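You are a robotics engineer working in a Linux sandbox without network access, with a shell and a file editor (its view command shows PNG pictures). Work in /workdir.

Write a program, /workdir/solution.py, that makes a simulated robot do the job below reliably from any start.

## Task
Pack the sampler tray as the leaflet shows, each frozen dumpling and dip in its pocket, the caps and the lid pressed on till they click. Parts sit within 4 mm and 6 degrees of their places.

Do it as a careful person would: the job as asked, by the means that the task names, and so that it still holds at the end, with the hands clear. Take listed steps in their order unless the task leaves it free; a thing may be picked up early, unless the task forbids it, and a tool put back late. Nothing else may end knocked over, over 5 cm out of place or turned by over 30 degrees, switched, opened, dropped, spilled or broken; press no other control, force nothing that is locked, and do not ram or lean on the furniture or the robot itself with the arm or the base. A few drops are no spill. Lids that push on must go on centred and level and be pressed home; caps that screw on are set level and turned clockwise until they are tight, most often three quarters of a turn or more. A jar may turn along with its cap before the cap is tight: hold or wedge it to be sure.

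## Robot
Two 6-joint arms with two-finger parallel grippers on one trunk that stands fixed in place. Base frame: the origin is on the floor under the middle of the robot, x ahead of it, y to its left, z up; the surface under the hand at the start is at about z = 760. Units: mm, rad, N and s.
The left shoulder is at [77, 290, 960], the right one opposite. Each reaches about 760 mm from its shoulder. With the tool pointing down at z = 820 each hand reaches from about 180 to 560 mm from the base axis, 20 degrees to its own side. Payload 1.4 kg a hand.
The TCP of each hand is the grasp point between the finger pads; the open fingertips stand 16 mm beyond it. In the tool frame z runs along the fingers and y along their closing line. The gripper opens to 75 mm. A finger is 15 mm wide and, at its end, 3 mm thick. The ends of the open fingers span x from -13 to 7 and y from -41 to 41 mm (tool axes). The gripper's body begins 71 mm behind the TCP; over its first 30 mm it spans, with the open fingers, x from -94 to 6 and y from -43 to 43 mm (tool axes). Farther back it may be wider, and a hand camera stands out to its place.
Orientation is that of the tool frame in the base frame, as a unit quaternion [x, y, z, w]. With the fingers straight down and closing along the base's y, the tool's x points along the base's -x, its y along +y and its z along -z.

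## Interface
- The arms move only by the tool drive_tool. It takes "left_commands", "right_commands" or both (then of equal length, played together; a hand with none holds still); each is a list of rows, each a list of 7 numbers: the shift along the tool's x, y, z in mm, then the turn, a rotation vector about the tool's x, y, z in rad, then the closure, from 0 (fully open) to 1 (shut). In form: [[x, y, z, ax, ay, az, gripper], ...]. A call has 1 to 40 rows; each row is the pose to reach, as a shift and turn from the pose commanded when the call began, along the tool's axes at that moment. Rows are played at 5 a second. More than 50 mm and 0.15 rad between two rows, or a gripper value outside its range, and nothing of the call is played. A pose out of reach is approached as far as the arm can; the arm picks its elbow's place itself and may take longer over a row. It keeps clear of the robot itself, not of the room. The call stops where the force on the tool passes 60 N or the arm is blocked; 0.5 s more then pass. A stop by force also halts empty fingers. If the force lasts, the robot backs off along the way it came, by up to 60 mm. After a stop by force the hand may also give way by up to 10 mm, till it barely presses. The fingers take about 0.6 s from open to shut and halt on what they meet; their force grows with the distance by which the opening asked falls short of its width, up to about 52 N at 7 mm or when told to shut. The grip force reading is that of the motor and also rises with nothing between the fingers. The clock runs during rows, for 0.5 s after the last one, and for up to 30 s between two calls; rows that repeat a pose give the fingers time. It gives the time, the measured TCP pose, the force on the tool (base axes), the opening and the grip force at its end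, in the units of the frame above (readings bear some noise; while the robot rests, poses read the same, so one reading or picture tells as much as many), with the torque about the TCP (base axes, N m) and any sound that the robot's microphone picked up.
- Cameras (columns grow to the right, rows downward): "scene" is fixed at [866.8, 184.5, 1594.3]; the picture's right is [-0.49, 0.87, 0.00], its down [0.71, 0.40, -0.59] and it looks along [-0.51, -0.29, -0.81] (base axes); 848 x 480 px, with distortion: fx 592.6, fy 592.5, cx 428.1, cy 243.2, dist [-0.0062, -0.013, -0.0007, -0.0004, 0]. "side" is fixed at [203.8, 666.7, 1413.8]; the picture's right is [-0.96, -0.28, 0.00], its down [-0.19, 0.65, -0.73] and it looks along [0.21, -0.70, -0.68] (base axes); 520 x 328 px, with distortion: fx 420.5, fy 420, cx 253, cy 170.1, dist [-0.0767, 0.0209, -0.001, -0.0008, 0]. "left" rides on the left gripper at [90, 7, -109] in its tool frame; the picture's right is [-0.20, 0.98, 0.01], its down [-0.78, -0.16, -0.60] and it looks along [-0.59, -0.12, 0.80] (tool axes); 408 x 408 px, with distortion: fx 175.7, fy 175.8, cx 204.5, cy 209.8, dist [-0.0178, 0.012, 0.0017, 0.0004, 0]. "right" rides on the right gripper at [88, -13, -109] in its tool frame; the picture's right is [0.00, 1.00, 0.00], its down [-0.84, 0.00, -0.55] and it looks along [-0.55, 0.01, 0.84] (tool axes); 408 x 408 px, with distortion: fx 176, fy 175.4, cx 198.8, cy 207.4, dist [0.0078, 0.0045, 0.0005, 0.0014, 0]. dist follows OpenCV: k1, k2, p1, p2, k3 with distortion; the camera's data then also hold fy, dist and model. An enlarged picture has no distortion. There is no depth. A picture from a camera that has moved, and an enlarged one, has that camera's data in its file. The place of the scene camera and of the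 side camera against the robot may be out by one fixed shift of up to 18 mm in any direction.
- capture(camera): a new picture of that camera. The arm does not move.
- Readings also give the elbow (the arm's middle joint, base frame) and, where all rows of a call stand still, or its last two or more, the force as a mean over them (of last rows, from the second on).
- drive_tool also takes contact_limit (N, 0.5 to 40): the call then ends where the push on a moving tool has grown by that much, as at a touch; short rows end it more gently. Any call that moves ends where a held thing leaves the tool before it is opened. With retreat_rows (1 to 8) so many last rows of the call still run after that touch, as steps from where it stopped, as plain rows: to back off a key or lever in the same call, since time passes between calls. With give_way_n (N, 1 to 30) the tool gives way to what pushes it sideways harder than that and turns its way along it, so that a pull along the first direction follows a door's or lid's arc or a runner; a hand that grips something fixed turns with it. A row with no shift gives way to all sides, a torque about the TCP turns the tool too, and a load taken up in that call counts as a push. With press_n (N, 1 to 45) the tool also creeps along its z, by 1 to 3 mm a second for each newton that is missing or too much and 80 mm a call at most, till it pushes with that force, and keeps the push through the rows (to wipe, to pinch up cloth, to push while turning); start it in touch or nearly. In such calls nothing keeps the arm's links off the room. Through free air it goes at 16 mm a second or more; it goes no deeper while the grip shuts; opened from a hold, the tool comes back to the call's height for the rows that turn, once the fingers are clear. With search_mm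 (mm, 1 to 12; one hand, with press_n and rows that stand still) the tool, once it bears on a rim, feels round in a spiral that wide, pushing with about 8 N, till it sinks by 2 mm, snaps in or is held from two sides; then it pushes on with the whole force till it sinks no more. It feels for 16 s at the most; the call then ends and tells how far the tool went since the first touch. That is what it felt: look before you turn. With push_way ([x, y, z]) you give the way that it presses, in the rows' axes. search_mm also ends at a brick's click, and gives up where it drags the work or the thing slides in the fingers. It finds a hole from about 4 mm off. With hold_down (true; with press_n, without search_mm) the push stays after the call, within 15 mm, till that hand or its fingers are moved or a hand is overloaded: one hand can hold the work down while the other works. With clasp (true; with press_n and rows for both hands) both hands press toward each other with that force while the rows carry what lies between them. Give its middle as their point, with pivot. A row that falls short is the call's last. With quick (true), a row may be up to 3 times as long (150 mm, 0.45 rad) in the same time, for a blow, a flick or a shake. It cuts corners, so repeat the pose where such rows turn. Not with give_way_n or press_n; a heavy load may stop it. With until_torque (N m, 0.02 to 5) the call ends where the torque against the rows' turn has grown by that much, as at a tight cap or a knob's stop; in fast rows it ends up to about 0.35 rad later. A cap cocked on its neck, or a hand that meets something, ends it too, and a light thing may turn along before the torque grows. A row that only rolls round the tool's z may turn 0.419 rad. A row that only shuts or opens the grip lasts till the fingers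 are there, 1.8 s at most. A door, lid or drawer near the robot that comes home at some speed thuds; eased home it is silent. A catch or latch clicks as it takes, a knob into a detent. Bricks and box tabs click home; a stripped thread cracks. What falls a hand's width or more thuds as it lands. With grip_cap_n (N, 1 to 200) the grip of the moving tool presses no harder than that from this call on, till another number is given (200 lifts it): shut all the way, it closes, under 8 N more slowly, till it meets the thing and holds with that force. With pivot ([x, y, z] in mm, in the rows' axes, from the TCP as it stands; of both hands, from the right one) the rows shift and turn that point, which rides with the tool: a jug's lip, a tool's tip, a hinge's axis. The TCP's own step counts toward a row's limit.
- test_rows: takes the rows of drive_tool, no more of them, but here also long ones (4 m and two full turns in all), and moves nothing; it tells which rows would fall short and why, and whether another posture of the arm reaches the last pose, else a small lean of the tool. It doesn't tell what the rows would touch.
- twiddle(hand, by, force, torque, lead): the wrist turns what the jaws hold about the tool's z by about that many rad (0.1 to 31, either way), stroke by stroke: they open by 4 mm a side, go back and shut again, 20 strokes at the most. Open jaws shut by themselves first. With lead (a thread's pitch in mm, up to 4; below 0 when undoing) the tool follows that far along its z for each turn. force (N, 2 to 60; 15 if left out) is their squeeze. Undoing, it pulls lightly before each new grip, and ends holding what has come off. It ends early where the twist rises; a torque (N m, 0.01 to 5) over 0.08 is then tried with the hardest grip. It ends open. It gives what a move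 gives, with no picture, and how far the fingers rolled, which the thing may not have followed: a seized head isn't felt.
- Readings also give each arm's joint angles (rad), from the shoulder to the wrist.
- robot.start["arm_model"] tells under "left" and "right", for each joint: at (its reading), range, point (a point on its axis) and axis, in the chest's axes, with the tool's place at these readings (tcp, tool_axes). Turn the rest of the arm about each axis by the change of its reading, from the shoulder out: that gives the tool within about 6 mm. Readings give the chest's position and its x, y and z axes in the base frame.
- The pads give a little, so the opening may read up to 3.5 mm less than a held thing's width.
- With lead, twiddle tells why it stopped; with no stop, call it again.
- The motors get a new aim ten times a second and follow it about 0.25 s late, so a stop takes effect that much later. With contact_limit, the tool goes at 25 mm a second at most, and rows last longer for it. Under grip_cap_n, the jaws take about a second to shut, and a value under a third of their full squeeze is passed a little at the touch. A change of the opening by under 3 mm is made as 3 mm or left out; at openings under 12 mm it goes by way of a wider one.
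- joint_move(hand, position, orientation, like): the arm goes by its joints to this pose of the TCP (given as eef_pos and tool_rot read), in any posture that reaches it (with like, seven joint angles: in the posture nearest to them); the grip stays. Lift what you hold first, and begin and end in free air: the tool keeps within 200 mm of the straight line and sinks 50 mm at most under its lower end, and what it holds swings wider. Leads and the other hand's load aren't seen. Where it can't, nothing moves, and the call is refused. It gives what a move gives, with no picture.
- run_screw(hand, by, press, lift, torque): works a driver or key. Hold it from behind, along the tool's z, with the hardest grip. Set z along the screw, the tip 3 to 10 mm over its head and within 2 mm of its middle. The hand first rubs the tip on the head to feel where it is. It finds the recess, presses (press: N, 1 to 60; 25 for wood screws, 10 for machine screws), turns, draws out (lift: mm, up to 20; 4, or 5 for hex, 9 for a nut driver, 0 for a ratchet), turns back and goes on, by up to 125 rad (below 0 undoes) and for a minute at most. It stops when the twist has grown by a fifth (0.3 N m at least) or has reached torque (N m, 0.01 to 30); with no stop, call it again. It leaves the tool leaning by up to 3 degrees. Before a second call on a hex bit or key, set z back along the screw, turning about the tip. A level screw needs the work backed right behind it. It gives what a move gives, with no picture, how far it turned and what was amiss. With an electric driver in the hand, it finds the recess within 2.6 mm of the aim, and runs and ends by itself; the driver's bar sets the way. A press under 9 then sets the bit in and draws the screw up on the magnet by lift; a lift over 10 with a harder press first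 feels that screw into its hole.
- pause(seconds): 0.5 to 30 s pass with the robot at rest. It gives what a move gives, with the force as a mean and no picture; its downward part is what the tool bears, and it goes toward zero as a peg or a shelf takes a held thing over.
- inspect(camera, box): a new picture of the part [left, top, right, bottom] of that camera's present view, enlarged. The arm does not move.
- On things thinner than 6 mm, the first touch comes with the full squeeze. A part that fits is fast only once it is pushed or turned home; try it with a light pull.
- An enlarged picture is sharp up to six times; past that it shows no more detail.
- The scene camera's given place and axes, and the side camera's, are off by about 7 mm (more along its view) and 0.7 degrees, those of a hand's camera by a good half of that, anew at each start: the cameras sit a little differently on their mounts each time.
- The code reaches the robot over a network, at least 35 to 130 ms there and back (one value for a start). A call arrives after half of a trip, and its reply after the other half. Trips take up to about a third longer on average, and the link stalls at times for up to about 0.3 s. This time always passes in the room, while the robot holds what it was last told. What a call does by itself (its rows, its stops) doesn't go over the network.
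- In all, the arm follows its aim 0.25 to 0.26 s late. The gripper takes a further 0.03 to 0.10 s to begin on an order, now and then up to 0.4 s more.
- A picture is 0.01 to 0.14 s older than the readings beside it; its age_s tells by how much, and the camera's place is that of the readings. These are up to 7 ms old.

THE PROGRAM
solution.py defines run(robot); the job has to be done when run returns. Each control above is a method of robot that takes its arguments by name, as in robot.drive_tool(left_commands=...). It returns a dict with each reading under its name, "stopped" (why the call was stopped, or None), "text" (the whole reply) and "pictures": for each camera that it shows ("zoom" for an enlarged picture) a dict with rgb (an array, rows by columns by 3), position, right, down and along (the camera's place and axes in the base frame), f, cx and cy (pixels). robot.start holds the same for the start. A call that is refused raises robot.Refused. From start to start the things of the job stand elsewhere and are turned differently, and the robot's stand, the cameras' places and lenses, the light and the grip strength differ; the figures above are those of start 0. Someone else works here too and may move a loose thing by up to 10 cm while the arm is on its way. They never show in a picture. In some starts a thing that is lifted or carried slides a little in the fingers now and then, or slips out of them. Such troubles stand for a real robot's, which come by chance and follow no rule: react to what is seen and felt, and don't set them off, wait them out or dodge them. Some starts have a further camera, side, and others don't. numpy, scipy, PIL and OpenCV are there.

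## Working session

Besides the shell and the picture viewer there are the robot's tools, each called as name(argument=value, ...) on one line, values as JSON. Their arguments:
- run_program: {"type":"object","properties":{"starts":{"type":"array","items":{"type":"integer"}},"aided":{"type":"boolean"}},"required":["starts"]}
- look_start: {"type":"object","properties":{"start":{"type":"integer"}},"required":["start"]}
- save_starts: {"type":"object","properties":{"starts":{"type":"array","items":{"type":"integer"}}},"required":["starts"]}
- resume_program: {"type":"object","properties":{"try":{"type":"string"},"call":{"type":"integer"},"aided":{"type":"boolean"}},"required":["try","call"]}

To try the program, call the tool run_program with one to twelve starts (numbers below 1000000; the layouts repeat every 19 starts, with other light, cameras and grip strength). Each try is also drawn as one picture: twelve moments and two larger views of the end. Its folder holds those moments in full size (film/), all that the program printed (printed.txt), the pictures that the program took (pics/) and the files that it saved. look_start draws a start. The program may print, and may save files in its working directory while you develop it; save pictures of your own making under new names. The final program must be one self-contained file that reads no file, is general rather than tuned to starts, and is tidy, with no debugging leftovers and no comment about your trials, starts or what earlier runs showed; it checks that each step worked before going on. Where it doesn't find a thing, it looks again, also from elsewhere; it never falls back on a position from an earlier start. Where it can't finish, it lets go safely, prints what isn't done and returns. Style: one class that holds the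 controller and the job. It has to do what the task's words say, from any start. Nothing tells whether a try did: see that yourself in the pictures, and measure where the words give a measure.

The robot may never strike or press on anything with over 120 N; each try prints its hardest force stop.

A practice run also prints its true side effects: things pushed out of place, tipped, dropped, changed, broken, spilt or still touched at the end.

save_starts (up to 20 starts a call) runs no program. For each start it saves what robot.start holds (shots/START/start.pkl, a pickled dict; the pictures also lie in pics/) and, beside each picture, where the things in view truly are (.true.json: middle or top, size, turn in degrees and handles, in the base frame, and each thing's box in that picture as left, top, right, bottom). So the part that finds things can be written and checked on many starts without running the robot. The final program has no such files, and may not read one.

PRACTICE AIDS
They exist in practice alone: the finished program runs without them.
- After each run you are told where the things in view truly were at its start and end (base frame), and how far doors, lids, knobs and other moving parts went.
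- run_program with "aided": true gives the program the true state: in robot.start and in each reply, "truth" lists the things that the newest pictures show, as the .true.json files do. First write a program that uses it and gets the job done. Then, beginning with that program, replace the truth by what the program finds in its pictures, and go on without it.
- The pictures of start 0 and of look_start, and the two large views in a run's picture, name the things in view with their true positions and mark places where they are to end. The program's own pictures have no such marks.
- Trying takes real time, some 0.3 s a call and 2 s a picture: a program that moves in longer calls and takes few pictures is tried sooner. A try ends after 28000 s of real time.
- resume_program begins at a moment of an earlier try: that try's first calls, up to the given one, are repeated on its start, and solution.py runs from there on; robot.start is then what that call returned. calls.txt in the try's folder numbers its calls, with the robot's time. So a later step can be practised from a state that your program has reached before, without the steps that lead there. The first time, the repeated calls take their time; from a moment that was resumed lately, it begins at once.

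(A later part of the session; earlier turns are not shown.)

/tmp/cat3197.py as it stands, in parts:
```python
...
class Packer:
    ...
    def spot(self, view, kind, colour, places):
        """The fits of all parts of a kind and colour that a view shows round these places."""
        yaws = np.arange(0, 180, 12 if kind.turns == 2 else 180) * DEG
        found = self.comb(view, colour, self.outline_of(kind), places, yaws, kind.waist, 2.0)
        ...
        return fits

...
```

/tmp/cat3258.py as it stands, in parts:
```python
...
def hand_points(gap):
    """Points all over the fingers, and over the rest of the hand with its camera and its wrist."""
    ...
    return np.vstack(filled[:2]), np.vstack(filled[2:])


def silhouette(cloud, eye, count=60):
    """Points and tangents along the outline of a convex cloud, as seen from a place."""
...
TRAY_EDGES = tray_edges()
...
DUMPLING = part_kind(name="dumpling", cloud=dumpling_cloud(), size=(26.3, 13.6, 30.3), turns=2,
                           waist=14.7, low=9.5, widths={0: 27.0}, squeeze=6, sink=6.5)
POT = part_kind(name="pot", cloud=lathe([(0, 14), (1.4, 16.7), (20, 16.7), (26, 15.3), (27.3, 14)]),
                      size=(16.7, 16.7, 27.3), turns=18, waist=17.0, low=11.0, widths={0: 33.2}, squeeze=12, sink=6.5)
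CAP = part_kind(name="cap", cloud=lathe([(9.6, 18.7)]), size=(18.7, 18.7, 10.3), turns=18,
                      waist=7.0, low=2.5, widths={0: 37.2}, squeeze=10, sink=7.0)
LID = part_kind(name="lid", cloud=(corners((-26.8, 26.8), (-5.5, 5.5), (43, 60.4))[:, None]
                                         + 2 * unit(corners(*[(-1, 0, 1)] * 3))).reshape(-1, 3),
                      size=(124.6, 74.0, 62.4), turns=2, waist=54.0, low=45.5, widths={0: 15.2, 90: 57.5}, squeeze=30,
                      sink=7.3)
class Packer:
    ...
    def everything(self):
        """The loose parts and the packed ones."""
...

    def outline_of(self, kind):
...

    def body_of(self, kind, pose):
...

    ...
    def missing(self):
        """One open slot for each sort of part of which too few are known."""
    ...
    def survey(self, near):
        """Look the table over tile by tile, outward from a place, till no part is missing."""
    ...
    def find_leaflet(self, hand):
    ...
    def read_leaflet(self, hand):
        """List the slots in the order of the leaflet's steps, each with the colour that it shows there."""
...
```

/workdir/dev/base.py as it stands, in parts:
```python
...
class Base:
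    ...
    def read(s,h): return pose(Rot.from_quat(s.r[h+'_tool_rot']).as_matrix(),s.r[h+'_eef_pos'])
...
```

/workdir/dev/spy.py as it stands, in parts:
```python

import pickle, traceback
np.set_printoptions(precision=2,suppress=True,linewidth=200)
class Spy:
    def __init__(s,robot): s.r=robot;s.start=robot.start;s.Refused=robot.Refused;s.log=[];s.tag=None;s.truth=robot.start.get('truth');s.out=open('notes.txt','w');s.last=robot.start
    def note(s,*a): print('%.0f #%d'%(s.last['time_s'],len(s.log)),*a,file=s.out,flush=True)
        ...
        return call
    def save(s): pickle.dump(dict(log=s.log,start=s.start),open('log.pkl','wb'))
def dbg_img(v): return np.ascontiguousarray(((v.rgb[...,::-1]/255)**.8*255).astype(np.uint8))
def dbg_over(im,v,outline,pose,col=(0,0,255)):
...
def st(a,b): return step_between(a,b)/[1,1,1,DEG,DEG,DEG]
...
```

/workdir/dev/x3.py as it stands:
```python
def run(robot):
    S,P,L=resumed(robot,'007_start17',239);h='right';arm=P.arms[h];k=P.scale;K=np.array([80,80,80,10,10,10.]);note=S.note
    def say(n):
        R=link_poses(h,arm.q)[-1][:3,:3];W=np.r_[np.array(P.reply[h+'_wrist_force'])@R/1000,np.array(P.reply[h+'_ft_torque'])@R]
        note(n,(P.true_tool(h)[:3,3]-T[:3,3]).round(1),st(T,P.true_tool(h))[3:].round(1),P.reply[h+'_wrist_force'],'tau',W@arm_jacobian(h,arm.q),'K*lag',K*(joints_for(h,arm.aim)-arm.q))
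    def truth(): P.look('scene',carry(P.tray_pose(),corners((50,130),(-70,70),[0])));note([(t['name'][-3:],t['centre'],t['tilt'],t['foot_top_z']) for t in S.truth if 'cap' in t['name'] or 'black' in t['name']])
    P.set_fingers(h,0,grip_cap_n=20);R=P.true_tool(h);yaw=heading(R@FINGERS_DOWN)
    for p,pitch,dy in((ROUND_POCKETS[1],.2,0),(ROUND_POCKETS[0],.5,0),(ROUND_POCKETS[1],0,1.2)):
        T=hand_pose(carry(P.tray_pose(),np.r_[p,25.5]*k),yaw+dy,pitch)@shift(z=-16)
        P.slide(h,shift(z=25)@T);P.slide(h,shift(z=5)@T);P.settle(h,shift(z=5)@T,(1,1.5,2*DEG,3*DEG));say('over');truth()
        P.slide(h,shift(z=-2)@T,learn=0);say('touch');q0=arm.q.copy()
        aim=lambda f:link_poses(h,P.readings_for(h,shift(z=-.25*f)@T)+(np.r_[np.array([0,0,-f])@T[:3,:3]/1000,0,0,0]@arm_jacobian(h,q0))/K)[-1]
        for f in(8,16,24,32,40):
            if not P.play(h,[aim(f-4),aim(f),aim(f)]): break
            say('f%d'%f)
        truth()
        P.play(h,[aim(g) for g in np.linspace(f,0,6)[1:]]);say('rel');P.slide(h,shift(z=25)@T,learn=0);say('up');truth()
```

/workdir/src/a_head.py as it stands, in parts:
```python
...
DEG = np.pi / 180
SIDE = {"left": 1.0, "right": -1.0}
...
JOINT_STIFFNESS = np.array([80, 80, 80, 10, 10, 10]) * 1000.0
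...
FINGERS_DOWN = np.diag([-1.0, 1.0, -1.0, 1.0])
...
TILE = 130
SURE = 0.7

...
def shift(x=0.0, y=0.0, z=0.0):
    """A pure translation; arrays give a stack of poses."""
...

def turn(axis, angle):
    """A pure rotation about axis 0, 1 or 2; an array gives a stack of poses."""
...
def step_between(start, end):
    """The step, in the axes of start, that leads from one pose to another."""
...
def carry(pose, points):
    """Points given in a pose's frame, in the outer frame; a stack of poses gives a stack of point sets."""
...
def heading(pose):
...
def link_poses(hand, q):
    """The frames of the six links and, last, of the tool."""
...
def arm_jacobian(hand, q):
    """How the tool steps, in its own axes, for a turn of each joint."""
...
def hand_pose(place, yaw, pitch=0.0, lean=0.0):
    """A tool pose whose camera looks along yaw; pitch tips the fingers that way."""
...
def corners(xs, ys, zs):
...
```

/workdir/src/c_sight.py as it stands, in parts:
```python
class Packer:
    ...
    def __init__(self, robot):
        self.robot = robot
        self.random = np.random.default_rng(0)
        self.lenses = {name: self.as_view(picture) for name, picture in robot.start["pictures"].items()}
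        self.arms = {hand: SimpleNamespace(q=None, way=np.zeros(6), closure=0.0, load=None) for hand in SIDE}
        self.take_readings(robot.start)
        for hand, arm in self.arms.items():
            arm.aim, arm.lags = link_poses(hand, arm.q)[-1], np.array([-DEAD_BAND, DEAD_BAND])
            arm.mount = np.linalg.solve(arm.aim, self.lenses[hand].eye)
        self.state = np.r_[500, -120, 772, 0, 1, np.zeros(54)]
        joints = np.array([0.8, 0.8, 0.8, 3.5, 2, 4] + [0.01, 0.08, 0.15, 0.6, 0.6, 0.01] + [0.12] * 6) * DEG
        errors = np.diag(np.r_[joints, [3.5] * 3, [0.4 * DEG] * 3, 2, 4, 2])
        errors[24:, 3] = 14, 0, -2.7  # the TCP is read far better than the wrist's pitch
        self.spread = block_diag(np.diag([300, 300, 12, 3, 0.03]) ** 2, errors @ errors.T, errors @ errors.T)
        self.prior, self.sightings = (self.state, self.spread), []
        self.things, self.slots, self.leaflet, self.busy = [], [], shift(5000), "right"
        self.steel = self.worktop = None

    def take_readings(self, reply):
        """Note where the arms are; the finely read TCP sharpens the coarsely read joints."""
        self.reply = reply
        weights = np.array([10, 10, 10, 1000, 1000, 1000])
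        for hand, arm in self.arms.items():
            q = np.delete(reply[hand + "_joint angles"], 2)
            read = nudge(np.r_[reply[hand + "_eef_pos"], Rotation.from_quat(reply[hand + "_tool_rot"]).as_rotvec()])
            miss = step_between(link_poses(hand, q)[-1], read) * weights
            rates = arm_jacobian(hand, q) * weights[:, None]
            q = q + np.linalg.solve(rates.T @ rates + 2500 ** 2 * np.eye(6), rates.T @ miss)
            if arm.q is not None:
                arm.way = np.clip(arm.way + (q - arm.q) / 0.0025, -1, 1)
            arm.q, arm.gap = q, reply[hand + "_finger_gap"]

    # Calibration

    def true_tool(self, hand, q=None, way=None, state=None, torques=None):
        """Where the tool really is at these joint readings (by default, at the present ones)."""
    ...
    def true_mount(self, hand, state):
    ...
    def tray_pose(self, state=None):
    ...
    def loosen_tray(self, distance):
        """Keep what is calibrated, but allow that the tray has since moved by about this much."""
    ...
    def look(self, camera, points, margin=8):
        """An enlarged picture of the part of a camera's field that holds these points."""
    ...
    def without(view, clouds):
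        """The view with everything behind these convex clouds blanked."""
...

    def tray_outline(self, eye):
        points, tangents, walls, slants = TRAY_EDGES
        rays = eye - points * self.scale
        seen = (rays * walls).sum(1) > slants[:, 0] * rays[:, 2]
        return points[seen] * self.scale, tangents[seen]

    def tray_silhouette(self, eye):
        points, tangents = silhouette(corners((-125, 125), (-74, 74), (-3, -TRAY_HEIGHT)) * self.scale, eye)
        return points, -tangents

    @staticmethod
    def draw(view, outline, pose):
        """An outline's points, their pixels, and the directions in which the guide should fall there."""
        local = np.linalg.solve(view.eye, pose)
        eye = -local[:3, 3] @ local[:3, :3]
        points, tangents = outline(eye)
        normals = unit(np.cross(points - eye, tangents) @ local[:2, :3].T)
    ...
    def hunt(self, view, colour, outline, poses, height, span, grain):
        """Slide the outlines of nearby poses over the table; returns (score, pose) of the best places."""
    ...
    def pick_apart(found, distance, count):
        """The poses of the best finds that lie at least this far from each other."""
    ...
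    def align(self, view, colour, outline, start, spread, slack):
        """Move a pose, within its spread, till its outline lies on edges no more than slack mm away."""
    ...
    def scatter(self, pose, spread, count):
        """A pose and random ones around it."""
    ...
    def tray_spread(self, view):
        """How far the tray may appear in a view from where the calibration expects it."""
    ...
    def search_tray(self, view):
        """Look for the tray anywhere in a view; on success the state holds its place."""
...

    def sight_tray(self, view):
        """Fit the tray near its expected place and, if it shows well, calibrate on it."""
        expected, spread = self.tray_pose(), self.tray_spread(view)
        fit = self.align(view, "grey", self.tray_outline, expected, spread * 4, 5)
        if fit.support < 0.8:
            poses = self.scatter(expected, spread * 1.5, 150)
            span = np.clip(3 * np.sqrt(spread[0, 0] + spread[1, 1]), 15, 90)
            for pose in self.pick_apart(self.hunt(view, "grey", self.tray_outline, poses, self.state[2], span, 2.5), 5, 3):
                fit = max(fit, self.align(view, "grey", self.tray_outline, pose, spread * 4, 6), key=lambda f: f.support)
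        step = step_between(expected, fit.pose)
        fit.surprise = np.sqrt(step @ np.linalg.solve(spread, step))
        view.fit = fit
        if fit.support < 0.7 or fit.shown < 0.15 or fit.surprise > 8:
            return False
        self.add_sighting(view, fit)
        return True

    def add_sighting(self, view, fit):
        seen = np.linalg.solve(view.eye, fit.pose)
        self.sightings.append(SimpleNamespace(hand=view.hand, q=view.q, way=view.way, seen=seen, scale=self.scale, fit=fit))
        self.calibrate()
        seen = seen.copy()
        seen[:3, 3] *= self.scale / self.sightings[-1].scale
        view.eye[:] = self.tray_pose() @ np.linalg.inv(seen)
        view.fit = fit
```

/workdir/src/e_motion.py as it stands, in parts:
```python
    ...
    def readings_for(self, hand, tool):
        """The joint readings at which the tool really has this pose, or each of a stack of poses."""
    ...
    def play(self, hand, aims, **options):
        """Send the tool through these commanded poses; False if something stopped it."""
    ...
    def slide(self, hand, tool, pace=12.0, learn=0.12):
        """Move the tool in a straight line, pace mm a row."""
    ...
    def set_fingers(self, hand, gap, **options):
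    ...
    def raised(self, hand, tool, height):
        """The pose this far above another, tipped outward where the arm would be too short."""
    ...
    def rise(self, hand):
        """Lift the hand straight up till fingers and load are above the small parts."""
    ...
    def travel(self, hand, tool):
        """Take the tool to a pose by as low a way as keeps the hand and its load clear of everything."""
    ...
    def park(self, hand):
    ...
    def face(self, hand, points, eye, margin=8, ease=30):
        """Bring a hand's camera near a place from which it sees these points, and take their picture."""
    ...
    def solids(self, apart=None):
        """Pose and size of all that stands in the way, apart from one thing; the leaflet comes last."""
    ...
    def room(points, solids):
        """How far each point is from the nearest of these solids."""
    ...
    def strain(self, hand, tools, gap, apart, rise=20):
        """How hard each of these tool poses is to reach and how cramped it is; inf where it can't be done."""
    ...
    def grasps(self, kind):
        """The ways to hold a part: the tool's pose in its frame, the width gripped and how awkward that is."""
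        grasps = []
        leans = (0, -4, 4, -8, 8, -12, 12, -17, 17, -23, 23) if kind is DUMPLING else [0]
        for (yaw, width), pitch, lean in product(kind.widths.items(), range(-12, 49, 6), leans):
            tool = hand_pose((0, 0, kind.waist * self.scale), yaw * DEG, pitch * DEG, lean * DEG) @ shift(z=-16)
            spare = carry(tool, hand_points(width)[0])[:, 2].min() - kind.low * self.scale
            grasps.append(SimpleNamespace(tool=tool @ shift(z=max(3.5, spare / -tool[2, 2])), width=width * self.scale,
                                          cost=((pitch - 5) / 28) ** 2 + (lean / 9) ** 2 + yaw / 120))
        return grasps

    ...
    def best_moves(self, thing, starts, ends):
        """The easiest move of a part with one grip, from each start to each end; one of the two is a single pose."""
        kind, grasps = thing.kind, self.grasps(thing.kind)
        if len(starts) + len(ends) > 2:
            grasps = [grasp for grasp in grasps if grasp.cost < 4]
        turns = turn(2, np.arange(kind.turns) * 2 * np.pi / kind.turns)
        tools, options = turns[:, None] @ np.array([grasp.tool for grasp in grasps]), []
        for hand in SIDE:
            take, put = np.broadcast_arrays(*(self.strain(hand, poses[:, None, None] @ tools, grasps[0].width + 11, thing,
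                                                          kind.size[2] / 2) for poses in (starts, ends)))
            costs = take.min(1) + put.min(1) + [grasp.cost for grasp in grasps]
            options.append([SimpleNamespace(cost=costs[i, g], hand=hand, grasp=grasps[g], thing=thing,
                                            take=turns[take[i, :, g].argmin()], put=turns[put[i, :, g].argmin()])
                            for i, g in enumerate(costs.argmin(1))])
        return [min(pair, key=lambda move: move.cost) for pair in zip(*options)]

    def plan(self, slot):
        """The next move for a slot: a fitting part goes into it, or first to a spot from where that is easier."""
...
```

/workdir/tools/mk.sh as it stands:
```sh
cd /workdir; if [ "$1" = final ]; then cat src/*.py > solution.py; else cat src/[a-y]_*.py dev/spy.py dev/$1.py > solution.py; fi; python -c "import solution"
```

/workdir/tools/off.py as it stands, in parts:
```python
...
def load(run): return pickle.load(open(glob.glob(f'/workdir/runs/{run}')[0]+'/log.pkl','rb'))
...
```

```bash
cd /workdir && python - <<'E'
s=open('src/e_motion.py').read()
s=s.replace("leans = (0, -4, 4, -8, 8, -12, 12, -17, 17, -23, 23) if","leans = range(-24, 25, 3) if").replace("if grasp.cost < 4]","if grasp.cost < 6]").replace("[:120]","[:80]")
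open('src/e_motion.py','w').write(s)
s=open('src/c_sight.py').read()
a=s.index("    def tray_outline");b=s.index("    def tray_silhouette")
s=s[:a]+'''    def tray_outline(self, eye):
        points, tangents, walls, slants = TRAY_EDGES
        rays = eye - points * self.scale
        seen = (rays * walls).sum(1) > slants[:, 0] * rays[:, 2]
        return points[seen] * self.scale, tangents[seen]

    def filling_outline(self, eye):
        """The outlines of the packed dumplings and caps, which show through the lid better than the tray does."""
        outlines = [silhouette(carry(slot.lies, slot.kind.cloud * self.scale), eye, 24) for slot in self.slots
                    if slot.lies is not None and slot.kind.name in ("dumpling", "cap")]
        return tuple(np.hstack(outlines))

    def tray_points(self):
        return carry(self.tray_pose(), corners(np.linspace(-125, 125, 7), np.linspace(-75, 75, 5), [0]) * self.scale)

'''+s[b:]
a=s.index("    def sight_tray");b=s.index("    def add_sighting")
s=s[:a]+'''    def sight_tray(self, view):
        """Fit the tray near its expected place and, if it shows well, calibrate on it."""
        expected, spread = self.tray_pose(), self.tray_spread(view)
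        if any(part.kind is LID and np.linalg.norm(part.pose[:2, 3] - expected[:2, 3]) < 60 for part in self.everything()):
            outline, hiding = self.filling_outline, [part for part in self.everything() if part.kind is LID]
        else:
            outline, hiding = self.tray_outline, self.everything()
        clouds = [carry(part.pose, (part.kind.body if part.kind is CAP else part.kind.cloud) * self.scale) for part in hiding]
        view = self.without(view, clouds)
        fit = self.align(view, "grey", outline, expected, spread * 4, 5)
        if fit.support < 0.8:
            poses = self.scatter(expected, spread * 1.5, 150)
            span = np.clip(3 * np.sqrt(spread[0, 0] + spread[1, 1]), 15, 110)
            for pose in self.pick_apart(self.hunt(view, "grey", outline, poses, self.state[2], span, 2.5), 5, 3):
                fit = max(fit, self.align(view, "grey", outline, pose, spread * 4, 6), key=lambda fit: fit.support)
        step = step_between(expected, fit.pose)
        fit.surprise = np.sqrt(step @ np.linalg.solve(spread, step))
        self.spy_fit("tray", view, outline, fit, expected)
        if fit.support < 0.6 or fit.shown < 0.12 or fit.surprise > 8:
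            return False
        self.add_sighting(view, fit)
        return True

'''+s[b:].replace("        view.fit = fit\n","")
open('src/c_sight.py','w').write(s)
E
cat > src/f_job.py <<'E'
    # Handling

    def close_up(self, hand, part, pose, margin):
        return self.look(hand, carry(pose, part.kind.cloud * self.scale), margin)

    def forget(self, thing):
        """Give up what is known of a part's place, so that it is looked for anew."""
        self.things = [other for other in self.things if other is not thing]
        self.last_seen = thing.pose[:3, 3]

    def confirm(self, hand, thing, needed):
        """Look whether a part still lies about where it did, and note its place."""
        fit = self.refind(self.close_up(hand, thing, thing.pose, 45), thing, thing.pose)
        if fit.support < needed:
            self.forget(thing)
            return False
        thing.pose = fit.pose
        return True

    def pick_up(self, move):
        """Grip a part and lift it; False if it isn't in the fingers then."""
        hand, thing, grasp = move.hand, move.thing, move.grasp
        arm, kind = self.arms[hand], thing.kind
        thing.pose = thing.pose @ move.take
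        for gap in np.minimum(grasp.width + np.array([20, 16, 13, 10]), 75):
            if self.room(carry(thing.pose @ grasp.tool, hand_points(gap)[0]), self.solids(thing)).min() > 2:
                break
        arm.closure, top = 1 - gap / 75, kind.size[2] - kind.low + 4
        self.travel(hand, self.raised(hand, thing.pose @ grasp.tool, top + 35))
        for height, tolerance, needed in ((top, (2, 3, 3, 3), SURE), (0, (1.3, 1, 2, 1.5), LIKELY)):
            if not self.confirm(hand, thing, needed):
                return False
            tool = self.raised(hand, thing.pose @ grasp.tool, height)
            self.slide(hand, tool)
            self.settle(hand, tool, tolerance)
        if not self.confirm(hand, thing, LIKELY):
            return False
        if np.linalg.norm(step_between(self.true_tool(hand), thing.pose @ grasp.tool)[:3]) > 4:
            return False
        self.set_fingers(hand, 0, grip_cap_n=kind.squeeze)
        hold = np.linalg.solve(self.true_tool(hand), thing.pose)
        self.note("gripped", arm.gap, grasp.width, step_between(np.linalg.inv(grasp.tool), hold))
        if abs(arm.gap + 1 - grasp.width) > 4:
            self.set_fingers(hand, gap)
            return False
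        arm.load, arm.hold, arm.width = thing, hold, grasp.width
        self.rise(hand)
        return self.check_load(hand)

    def check_load(self, hand, view=None):
        """Feel and look whether the part is still in the fingers, and note how it sits there."""
        arm = self.arms[hand]
        thing = arm.load
        if arm.gap < arm.width - 6:
            self.note("lost", arm.gap)
            arm.load = None
            self.forget(thing)
            return False
        view = view or self.close_up(hand, thing, thing.pose, 45)
        tool = view.eye @ np.linalg.inv(self.true_mount(hand, self.state))
        fit = self.measure(view, thing, tool @ arm.hold, (2, 1.5, 0.4, 1, 1, 2))
        if fit.support < SURE:
            slid = self.refind(view, thing, tool @ arm.hold, (6, 2, 4, 3, 10, 4))
            fit = slid if slid.support > fit.support + 0.15 else fit
        if fit.support > LIKELY:
            arm.hold = np.linalg.solve(tool, fit.pose)
            thing.pose = self.true_tool(hand) @ arm.hold
        return True

    def watch_tray(self, hand, part, pose):
        """A picture of a part with the tray round it, which also renews the tray's place; None if that isn't there."""
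        view = self.close_up(hand, part, pose, 85)
        self.loosen_tray(0.7)
        return view if self.sight_tray(view) else None

    def lower(self, hand, seat):
        """Let the held part sink from just above a seat; True if it goes all the way."""
        arm = self.arms[hand]
        kind, tool = arm.load.kind, seat @ np.linalg.inv(arm.hold)
        self.settle(hand, self.raised(hand, tool, kind.sink + 3), (0.6, 1.5, 2, 0.25 if kind is LID else 1.5))
        for depth in (0, 2, 5):
            self.slide(hand, shift(z=-depth) @ tool, 4, learn=0)
            miss = step_between(seat, arm.load.pose)
            self.note("lower", depth, miss / (1, 1, 1, DEG, DEG, DEG), self.reply[hand + "_wrist_force"], arm.gap)
            if miss[2] < 1.2:
                break
        return miss[2] < 0.65 * kind.sink and np.linalg.norm(miss[:2]) < 2.2

    def put_down(self, move):
        """Set the held part into its slot or onto a free spot and let go; False if it was lost on the way."""
        hand, slot = move.hand, move.slot
        arm, thing = self.arms[hand], move.thing

        def seat():
            return (self.seat(slot) if slot else move.spot) @ move.put

        def above(height):
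            return self.raised(hand, seat() @ np.linalg.inv(arm.hold), height)

        self.travel(hand, above(50))
        view = slot and self.watch_tray(hand, thing, thing.pose)
        if slot and not view:
            self.find_tray(hand, 50)
            self.travel(hand, above(50))
        for attempt in range(5):
            if not self.check_load(hand, view if attempt == 0 else None):
                return False
            self.slide(hand, above(thing.kind.sink + 4))
            if not self.check_load(hand, slot and self.watch_tray(hand, thing, thing.pose)):
                return False
            if self.lower(hand, seat()) or not slot:
                break
        arm.load = None
        self.set_fingers(hand, min(arm.width + 12, 75))
        thing.pose = shift(*thing.pose[:2, 3], seat()[2, 3]) @ turn(2, heading(thing.pose))
        self.rise(hand)
        return True

    def check_slot(self, view, slot):
        """Measure the part in a slot; True if it lies there well within the tolerance."""
        seat = self.seat(slot)
        fit = self.refind(view, slot, seat, (4, 4, 0.5, 1, 1, 8))
        miss = step_between(seat, fit.pose)
        self.note("check", slot.colour, slot.kind.name, round(fit.support, 2), miss / (1, 1, 1, DEG, DEG, DEG))
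        good = fit.support > LIKELY and np.linalg.norm(miss[:2]) < 3 and abs(miss[5]) < 4 * DEG
        slot.lies = np.linalg.solve(self.tray_pose(), fit.pose) if good else None
        self.last_seen = seat[:3, 3]
        return good

    def press(self, slot):
        """Push a cap or the lid down at its middle with the shut fingertips till it clicks."""
        def aim(force):
            wrench = np.r_[-force * tool[2, :3], 0, 0, 0]
            q = self.readings_for(hand, shift(z=-0.25 * force) @ tool)
            return link_poses(hand, q + wrench @ arm_jacobian(hand, q) / JOINT_STIFFNESS)[-1]

        top = carry(self.tray_pose() @ slot.lies, (0, 0, slot.kind.size[2] * self.scale))
        yaws, pitches = np.array(list(product(range(-90, 91, 10), range(8, 45, 4)))).T * DEG
        tools = hand_pose(top, yaws, pitches) @ shift(-4, 0, -16)
        costs = {hand: self.strain(hand, tools, 0, None) + 2 * pitches ** 2 + self.readings_for(hand, tools)[:, 5] ** 2
                 for hand in SIDE}
        hand = min(SIDE, key=lambda hand: np.nanmin(np.r_[costs[hand], np.inf]))
        tool = tools[np.nanargmin(costs[hand])]
        self.travel(hand, self.raised(hand, tool, 25))
        self.set_fingers(hand, 0, grip_cap_n=20)
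        self.slide(hand, shift(z=5) @ tool)
        self.settle(hand, shift(z=5) @ tool, (1, 1.5, 2, 3))
        self.slide(hand, shift(z=-2) @ tool, learn=0)
        for force in range(6, 49, 6):
            moved = self.play(hand, [aim(force - 3), aim(force), aim(force)])
            slot.clicked = any(sound in str(self.reply.get("heard")) for sound in ("snap", "click"))
            self.note("press", force, self.true_tool(hand)[:3, 3] - tool[:3, 3], self.reply[hand + "_wrist_force"], slot.clicked)
            if slot.clicked or not moved:
                break
        if moved:
            self.play(hand, [aim(less) for less in np.linspace(force, 0, 6)[1:]])
        self.slide(hand, self.raised(hand, tool, 25), learn=0)
        self.set_fingers(hand, 75)
        return hand

    # The job

    def find_tray(self, hand, doubt):
        """Find the tray from above, near its last place or else anywhere."""
        self.loosen_tray(doubt)
        for y, yaw in product((130, 0, 250), (0, -0.5, 0.5)):
            self.travel(hand, hand_pose((320, y * SIDE[hand], 1010), yaw * SIDE[hand], 0.25))
            if doubt < 100 and self.sight_tray(self.look(hand, self.tray_points(), 40)):
                return
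            if self.search_tray(self.look(hand, corners((350, 680), (-450, 250), [self.table]))):
                return
        raise RuntimeError("the sampler tray was not found")

    def calibrate_arm(self, hand):
        """Look at the tray from all round till the arm's errors are known."""
        good = 0
        for _ in range(16):
            eye = self.state[:3] + self.random.uniform((-260, -70, 170), (-60, 240, 270)) * (1, SIDE[hand], 1)
            good += self.sight_tray(self.face(hand, self.tray_points(), eye + (0, 0, 50 * (good < 2)), 15, ease=-10))
            if good == 8:
                return
        raise RuntimeError(f"the {hand} arm could not be calibrated")

    def prepare(self):
        """Calibrate both arms, read the leaflet and find all parts."""
        self.park("left")
        self.find_tray("right", 300)
        self.find_tray("left", 0)
        self.find_leaflet("left")
        self.calibrate_arm("left")
        self.read_leaflet("left")
        self.calibrate_arm("right")
        for _ in range(3):
            self.survey(self.state[:3] + self.random.uniform(-TILE / 2, TILE / 2, 3))
        if self.missing():
            raise RuntimeError("not all parts were found")
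        self.worktop = Delaunay(np.vstack([self.body_of(thing.kind, thing.pose) for thing in self.things])[:, :2])
        self.steel = Delaunay(np.vstack([self.body_of(DUMPLING, thing.pose @ np.diag([0.6, 0.6, 0, 1]))
                                         for thing in self.things if thing.kind is DUMPLING])[:, :2])

    def check_filling(self):
        """Look the packed parts over from above; those that don't lie well count as loose again."""
        hand = "right" if self.state[1] < 0 else "left"
        self.loosen_tray(2)
        if not self.sight_tray(self.face(hand, self.tray_points(), self.state[:3] + (-60, 0, 240))):
            self.find_tray(hand, 50)
            return False
        return all([self.check_slot(self.close_up(hand, slot, self.seat(slot), 25), slot)
                    for slot in self.slots if slot.lies is not None and slot.kind is not POT])

    def advance(self, slot):
        """Take one step toward having a slot filled and, if it has to click, pressed home."""
        if slot.lies is not None:
            hand = self.press(slot)
        else:
            self.survey(self.last_seen + self.random.uniform(-15, 15, 3))
            if self.missing() or (slot.kind is LID and not self.check_filling()):
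                return
            move = self.plan(slot)
            hand = move.hand
            self.spy_move(move)
            if not (self.pick_up(move) and self.put_down(move) and move.slot):
                self.rise(hand)
                return
            self.forget(move.thing)
            slot.lies, slot.clicked = np.linalg.solve(self.tray_pose(), move.thing.pose), False
        self.check_slot(self.watch_tray(hand, slot, self.seat(slot)) or self.close_up(hand, slot, self.seat(slot), 45), slot)

    def undone(self):
        return [slot for slot in self.slots if slot.lies is None or (slot.kind.name in ("cap", "lid") and not slot.clicked)]

    def pack(self):
        """Do the whole job, or as much of it as can be done."""
        try:
            self.prepare()
            for _ in range(45):
                if self.undone():
                    self.advance(self.undone()[0])
        except (RuntimeError, self.robot.Refused) as trouble:
            print("Stopped:", trouble)
        self.park(self.busy)
        for slot in self.undone():
            print(f"Not done: {slot.colour} {slot.kind.name}")
E
sed -i 's/^SURE = 0.7/SURE, LIKELY = 0.7, 0.5/' src/a_head.py
python - <<'E'
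s=open('/workdir/src/c_sight.py').read()
s=s.replace('''            arm.q, arm.gap = q, reply[hand + "_finger_gap"]
''','''            arm.q, arm.gap = q, reply[hand + "_finger_gap"]
            if arm.load:
                arm.load.pose = self.true_tool(hand) @ arm.hold
''').replace("self.steel = self.worktop = None","self.steel, self.worktop, self.last_seen = None, None, self.state[:3]")
open('/workdir/src/c_sight.py','w').write(s)
s=open('/workdir/dev/spy.py').read()
s+='''
class Dev(Packer):
    def note(s,*a): s.robot.note(*a)
    def truth(s,part,pose):
        nm={'dumpling':part.colour+' dumpling','pot':part.colour+' dip','cap':'pot cap','lid':'sampler lid'}[part.kind.name]
        T=[t for t in s.robot.truth or [] if 'tilt' in t]
        for t in T:
            if 'black' in t['name']: s.tt=t
        L=[t for t in T if nm in t['name']]
        if not L or not hasattr(s,'tt'): return ''
        tp=lambda t:np.r_[np.array(t['centre'][:2])-s.tt['centre'][:2]+s.state[:2],s.table+t['foot_top_z'][0]-s.tt['foot_top_z'][0]]
        t=min(L,key=lambda t:np.linalg.norm(tp(t)-pose[:3,3]))
        return 'fit-true %s yaw %.0f tilt %s'%((pose[:3,3]-tp(t)).round(1),((heading(pose)/DEG-t['yaw']+90)%180-90)*(part.kind.turns==2),t['tilt'])
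    def spy_fit(s,tag,view,outline,fit,start,extra=''):
        cv2.imwrite('v%04d_%s.jpg'%(len(s.robot.log),tag),dbg_over(dbg_img(view),view,outline,fit.pose))
        s.note('   ',tag,'sup %.2f shown %.2f sur %.1f'%(fit.support,fit.shown,fit.surprise),st(start,fit.pose).round(1),extra)
    def develop(s,c,p):
        v=super().develop(c,p);s.robot.log[-1].update(eye=v.eye,clear=np.packbits(v.clear>.5),fits=[]);v.n=len(s.robot.log)-1;return v
    def keep(s,who,view,part,pose,fit):
        s.robot.log[view.n]['fits'].append(dict(who=who,kind=part.kind.name,colour=part.colour,start=pose,pose=fit.pose,support=fit.support))
        if who!='survey' or fit.support>.55: s.spy_fit(who+'_'+part.colour+part.kind.name,view,s.outline_of(part.kind),fit,pose,s.truth(part,fit.pose))
    def refind(s,view,part,pose,*a):
        f=super().refind(view,part,pose,*a);s.keep(sys._getframe(1).f_code.co_name,view,part,pose,f);return f
    def measure(s,view,part,pose,*a):
        f=super().measure(view,part,pose,*a);who=sys._getframe(1).f_code.co_name
        if who in('check_load','survey'): s.keep(who if who=='survey' else 'held',view,part,pose,f)
        return f
    def settle(s,hand,tool,*a):
        n=len(s.robot.log);super().settle(hand,tool,*a);s.note('    settle',len(s.robot.log)-n,st(tool,s.true_tool(hand)).round(1))
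    def snapshot(s):
        s.robot.snaps[len(s.robot.log)]=pickle.dumps({k:v for k,v in vars(s).items() if k not in('robot','lenses','reply')})
    def advance(s,slot): s.snapshot();s.robot.save();s.note('STEP',s.slots.index(slot) if 0 else [x is slot for x in s.slots].index(True),slot.colour,slot.kind.name);super().advance(slot)
    def spy_move(s,m):
        e=Rotation.from_matrix((m.grasp.tool@FINGERS_DOWN)[:3,:3]).as_euler('ZXY',degrees=True)
        s.note('MOVE',m.hand,m.thing.pose[:3,3].round(),'yaw %.0f lean %.0f pitch %.0f cost %.1f'%(e[0],e[1],-e[2],m.cost),'to slot' if m.slot else 'RELAY %s'%m.spot[:3,3].round())
'''
s=s.replace("import pickle, traceback","import pickle, traceback, sys").replace("s.log=[];","s.log=[];s.snaps={};").replace("dict(log=s.log,start=s.start)","dict(log=s.log,start=s.start,snaps=s.snaps)")
open('/workdir/dev/spy.py','w').write(s)
open('/workdir/dev/full.py','w').write('''def run(robot):
    S=Spy(robot);P=S.P=Dev(S)
    try: P.pack()
    except Exception: S.note(traceback.format_exc());print('crashed',traceback.format_exc()[-300:])
    finally: P.snapshot();S.save()
''')
E
sh tools/mk.sh full; df -h /workdir | tail -1
```

```text
/dev/vda        252G  2.8G   79G   4% /
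```

```bash
cd /workdir && sed -i '/^        self.park("left")$/d' src/f_job.py && sed -i 's/shift(5000), "right"/shift(5000), "left"/' src/c_sight.py && sh tools/mk.sh full
```

```text
(no output)
```

run_program(starts=[17,32,37], aided=true)

```text
start 17: the program ran to its end; ended at 530 s after 402 calls; force stops 0; side effects: none; picture: runs/012_start17/film.png
truly, at the start (base frame, mm): black sampler tray middle [395.0, -38.0, 769.0], turned -77.0 degrees; frozen white dumpling middle [349.0, 260.0, 782.0], turned 175.0 degrees; frozen white dumpling middle [288.0, 239.0, 782.0], turned 74.0 degrees; frozen white dumpling middle [389.0, 350.0, 782.0], turned -62.0 degrees; frozen green dumpling middle [335.0, 337.0, 782.0], turned -8.0 degrees; frozen green dumpling middle [266.0, 319.0, 782.0], turned 137.0 degrees; frozen green dumpling middle [361.0, 187.0, 782.0], turned -138.0 degrees; frozen purple dumpling middle [292.0, 167.0, 782.0], turned 88.0 degrees; frozen purple dumpling middle [404.0, 245.0, 782.0], turned -112.0 degrees; frozen purple dumpling middle [416.0, 167.0, 782.0], turned -59.0 degrees; red dip pot middle [280.0, -143.0, 776.0], turned -96.0 degrees; yellow dip pot middle [252.0, 40.0, 776.0], turned 154.0 degrees; white pot cap middle [263.0, -16.0, 768.0], turned 131.0 degrees; white pot cap middle [315.0, -243.0, 768.0], turned 78.0 degrees; clear sampler lid middle [514.0, -342.0, 794.0], turned -147.0 degrees; frozen dumpling tray middle [346.0, 247.0, 768.0], turned -82.0 degrees
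truly, at the end (base frame, mm): black sampler tray middle [395.0, -38.0, 769.0], turned -77.0 degrees; frozen white dumpling middle [349.0, 260.0, 782.0], turned 175.0 degrees; frozen white dumpling middle [288.0, 239.0, 782.0], turned 74.0 degrees; frozen white dumpling middle [389.0, 350.0, 782.0], turned -62.0 degrees; frozen green dumpling middle [335.0, 337.0, 782.0], turned -8.0 degrees; frozen green dumpling middle [266.0, 319.0, 782.0], turned 137.0 degrees; frozen green dumpling middle [361.0, 187.0, 782.0], turned -138.0 degrees; frozen purple dumpling middle [292.0, 167.0, 782.0], turned 88.0 degrees; frozen purple dumpling middle [404.0, 245.0, 782.0], turned -112.0 degrees; frozen purple dumpling middle [416.0, 167.0, 782.0], turned -59.0 degrees; red dip pot middle [280.0, -143.0, 776.0], turned -96.0 degrees; yellow dip pot middle [252.0, 40.0, 776.0], turned 154.0 degrees; white pot cap middle [263.0, -16.0, 768.0], turned 131.0 degrees; white pot cap middle [315.0, -243.0, 768.0], turned 78.0 degrees; clear sampler lid middle [514.0, -342.0, 794.0], turned -147.0 degrees; sampler leaflet middle [572.0, 220.0, 893.0], turned -81.0 degrees
Stopped: not all parts were found
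Not done: white dumpling
Not done: white dumpling
Not done: white dumpling
Not done: green dumpling
Not done: green dumpling
Not done: green dumpling
Not done: purple dumpling
Not done: purple dumpling
Not done: purple dumpling
Not done: yellow pot
Not done: red pot
Not done: white cap
Not done: white cap
Not done: teal lid

start 32: the program ran to its end; ended at 1279 s after 1188 calls; force stops 0; side effects: none; picture: runs/012_start32/film.png
truly, at the start (base frame, mm): black sampler tray middle [474.0, -40.0, 768.0], turned -97.0 degrees; frozen white dumpling middle [325.0, 350.0, 781.0], turned 179.0 degrees; frozen white dumpling middle [341.0, 281.0, 781.0], turned -164.0 degrees; frozen white dumpling middle [334.0, 197.0, 781.0], turned 148.0 degrees; frozen green dumpling middle [466.0, 343.0, 781.0], turned 50.0 degrees; frozen green dumpling middle [401.0, 260.0, 781.0], turned -73.0 degrees; frozen green dumpling middle [383.0, 363.0, 781.0], turned 117.0 degrees; frozen purple dumpling middle [464.0, 198.0, 781.0], turned 7.0 degrees; frozen purple dumpling middle [441.0, 275.0, 781.0], turned 125.0 degrees; frozen purple dumpling middle [393.0, 186.0, 781.0], turned -140.0 degrees; red dip pot middle [342.0, 102.0, 776.0], turned 66.0 degrees; yellow dip pot middle [327.0, 29.0, 776.0], turned 89.0 degrees; white pot cap middle [330.0, -84.0, 767.0], turned 3.0 degrees; white pot cap middle [332.0, -155.0, 767.0], turned 104.0 degrees; clear sampler lid middle [489.0, -305.0, 793.0], turned -5.0 degrees; frozen dumpling tray middle [401.0, 276.0, 768.0], turned -86.0 degrees
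truly, at the end (base frame, mm): black sampler tray middle [474.0, -40.0, 768.0], turned -97.0 degrees; frozen white dumpling middle [325.0, 350.0, 781.0], turned 179.0 degrees; frozen white dumpling middle [341.0, 281.0, 781.0], turned -164.0 degrees; frozen white dumpling middle [334.0, 197.0, 781.0], turned 148.0 degrees; frozen green dumpling middle [466.0, 343.0, 781.0], turned 50.0 degrees; frozen green dumpling middle [401.0, 260.0, 781.0], turned -73.0 degrees; frozen green dumpling middle [383.0, 363.0, 781.0], turned 117.0 degrees; frozen purple dumpling middle [464.0, 198.0, 781.0], turned 7.0 degrees; frozen purple dumpling middle [441.0, 275.0, 781.0], turned 125.0 degrees; frozen purple dumpling middle [393.0, 186.0, 781.0], turned -140.0 degrees; red dip pot middle [342.0, 102.0, 776.0], turned 66.0 degrees; yellow dip pot middle [327.0, 29.0, 776.0], turned 89.0 degrees; white pot cap middle [330.0, -84.0, 767.0], turned 3.0 degrees; white pot cap middle [332.0, -155.0, 767.0], turned 104.0 degrees; clear sampler lid middle [489.0, -305.0, 793.0], turned -5.0 degrees; frozen dumpling tray middle [401.0, 276.0, 768.0], turned -86.0 degrees
Not done: white dumpling
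Not done: white dumpling
Not done: white dumpling
Not done: green dumpling
Not done: green dumpling
Not done: green dumpling
Not done: purple dumpling
Not done: purple dumpling
Not done: purple dumpling
Not done: yellow pot
Not done: red pot
Not done: white cap
Not done: white cap
Not done: teal lid

start 37: the program ran to its end; ended at 1436 s after 1195 calls; force stops 0; side effects: none; picture: runs/012_start37/film.png
truly, at the start (base frame, mm): black sampler tray middle [400.0, -150.0, 767.0], turned -84.0 degrees; frozen white dumpling middle [420.0, 62.0, 780.0], turned -90.0 degrees; frozen white dumpling middle [500.0, 40.0, 780.0], turned -24.0 degrees; frozen white dumpling middle [523.0, 161.0, 780.0], turned 53.0 degrees; frozen green dumpling middle [452.0, 163.0, 780.0], turned -143.0 degrees; frozen green dumpling middle [521.0, 83.0, 780.0], turned -140.0 degrees; frozen green dumpling middle [391.0, 202.0, 780.0], turned -113.0 degrees; frozen purple dumpling middle [369.0, 29.0, 780.0], turned -158.0 degrees; frozen purple dumpling middle [376.0, 133.0, 780.0], turned 13.0 degrees; frozen purple dumpling middle [450.0, 111.0, 780.0], turned -1.0 degrees; red dip pot middle [222.0, -308.0, 775.0], turned -170.0 degrees; yellow dip pot middle [259.0, -13.0, 775.0], turned 60.0 degrees; white pot cap middle [251.0, -163.0, 766.0], turned 20.0 degrees; white pot cap middle [245.0, -249.0, 766.0], turned 146.0 degrees; clear sampler lid middle [339.0, -455.0, 791.0], turned 178.0 degrees; frozen dumpling tray middle [440.0, 111.0, 767.0], turned -97.0 degrees
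truly, at the end (base frame, mm): black sampler tray middle [400.0, -150.0, 767.0], turned -84.0 degrees; frozen white dumpling middle [446.0, -179.0, 781.0], turned -83.0 degrees; frozen white dumpling middle [350.0, -75.0, 781.0], turned -83.0 degrees; frozen white dumpling middle [399.0, -127.0, 781.0], turned -84.0 degrees; frozen green dumpling middle [361.0, -191.0, 781.0], turned 95.0 degrees; frozen green dumpling middle [440.0, -126.0, 781.0], turned 94.0 degrees; frozen green dumpling middle [392.0, -70.0, 781.0], turned 97.0 degrees; frozen purple dumpling middle [431.0, -63.0, 781.0], turned -83.0 degrees; frozen purple dumpling middle [405.0, -187.0, 781.0], turned 97.0 degrees; frozen purple dumpling middle [356.0, -134.0, 781.0], turned -84.0 degrees; red dip pot middle [222.0, -308.0, 775.0], turned -170.0 degrees; yellow dip pot middle [439.0, -237.0, 779.0], turned -4.0 degrees; white pot cap middle [251.0, -163.0, 766.0], turned 20.0 degrees; white pot cap middle [245.0, -249.0, 766.0], turned 146.0 degrees; clear sampler lid middle [339.0, -455.0, 791.0], turned 178.0 degrees; dumpling middle [595.0, -516.0, 773.0]
Not done: red pot
Not done: white cap
Not done: white cap
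Not done: teal lid
```

```bash
cd /workdir; for r in 17 32 37; do echo == $r; grep -v "    tray\|settle" runs/012_start$r/notes.txt | grep "leaflet\|locate " | cut -c1-110 | head -24; done
```

```text
== 17
44 #32 leaflet ['white', 'green', 'purple', 'red'] ['white', 'white', 'white', 'green', 'green', 'green', 'pur
82 #57 locate white cap [264.57 -16.19  -1.38]
98 #69 locate yellow pot [253.77  40.94   1.79]
105 #75 locate white cap [ 315.37 -246.71   -3.15]
163 #110 locate white dumpling [290.04 238.41   0.92]
168 #114 locate green dumpling [363.37 184.76  -1.56]
173 #118 locate purple dumpling [293.66 165.52  -0.54]
180 #124 locate purple dumpling [417.45 166.17  -1.57]
188 #130 locate white dumpling [387.27 351.33  -1.31]
193 #134 locate purple dumpling [402.25 244.81  -0.47]
201 #140 locate white dumpling [349.29 260.17  -0.36]
207 #144 locate green dumpling [332.62 336.58   1.13]
212 #148 locate green dumpling [264.21 319.18   1.82]
== 32
44 #32 leaflet ['white', 'green', 'purple', 'red'] ['white', 'white', 'white', 'green', 'green', 'green', 'pur
83 #57 locate white cap [333.02 -84.1    3.34]
105 #73 locate yellow pot [331.7   29.96   3.67]
110 #77 locate red pot [345.41 103.21   2.57]
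118 #83 locate white cap [ 332.26 -153.38    3.47]
149 #104 locate white dumpling [333.72 196.2    1.22]
155 #108 locate white dumpling [339.54 281.4    2.6 ]
163 #114 locate green dumpling [399.78 260.54   0.76]
168 #118 locate purple dumpling [391.79 187.32   2.05]
173 #122 locate purple dumpling [439.65 276.6    1.52]
178 #126 locate purple dumpling [462.36 199.02   2.27]
190 #136 locate green dumpling [463.51 344.59   1.64]
198 #142 locate white dumpling [321.87 351.18   2.71]
203 #146 locate green dumpling [379.69 363.9    0.99]
341 #241 locate teal lid [ 489.07 -306.82   -1.73]
== 37
50 #32 leaflet ['white', None, 'purple', 'red'] ['white', 'white', 'white', 'purple', 'purple', 'purple', 'yel
53 #40 leaflet ['white', 'green', 'purple', 'red'] ['white', 'white', 'white', 'green', 'green', 'green', 'pur
92 #65 locate white cap [ 251.45 -160.13   -1.67]
109 #77 locate purple dumpling [369.47  31.7    4.18]
125 #87 locate green dumpling [521.02  86.12   5.27]
132 #91 locate purple dumpling [450.6  113.44   5.11]
141 #97 locate green dumpling [451.87 165.03   7.64]
146 #101 locate purple dumpling [376.56 135.45   6.51]
154 #107 locate yellow pot [259.95  -9.55   0.37]
166 #115 locate white cap [ 245.13 -247.9    -3.76]
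233 #156 locate green dumpling [388.32 205.29  -0.03]
306 #205 locate red pot [ 221.47 -306.76   -2.62]
324 #215 locate teal lid [ 336.47 -455.23   -1.51]
354 #239 locate white dumpling [502.09  41.79   5.94]
359 #243 locate white dumpling [421.15  64.41   5.98]
380 #258 locate white dumpling [521.32 165.99   1.04]
400 #267 locate white dumpling [436.92  37.83   3.28]
440 #297 locate white dumpling [520.48 165.47   0.04]
512 #356 locate green dumpling [449.52 167.47  -0.65]
533 #373 locate green dumpling [522.15  89.09  -0.7 ]
834 #622 locate red pot [ 220.84 -306.61   -3.7 ]
843 #630 locate red pot [ 220.68 -306.34   -2.88]
872 #657 locate red pot [ 220.08 -306.91   -2.81]
901 #684 locate red pot [ 220.87 -306.81   -3.28]
```

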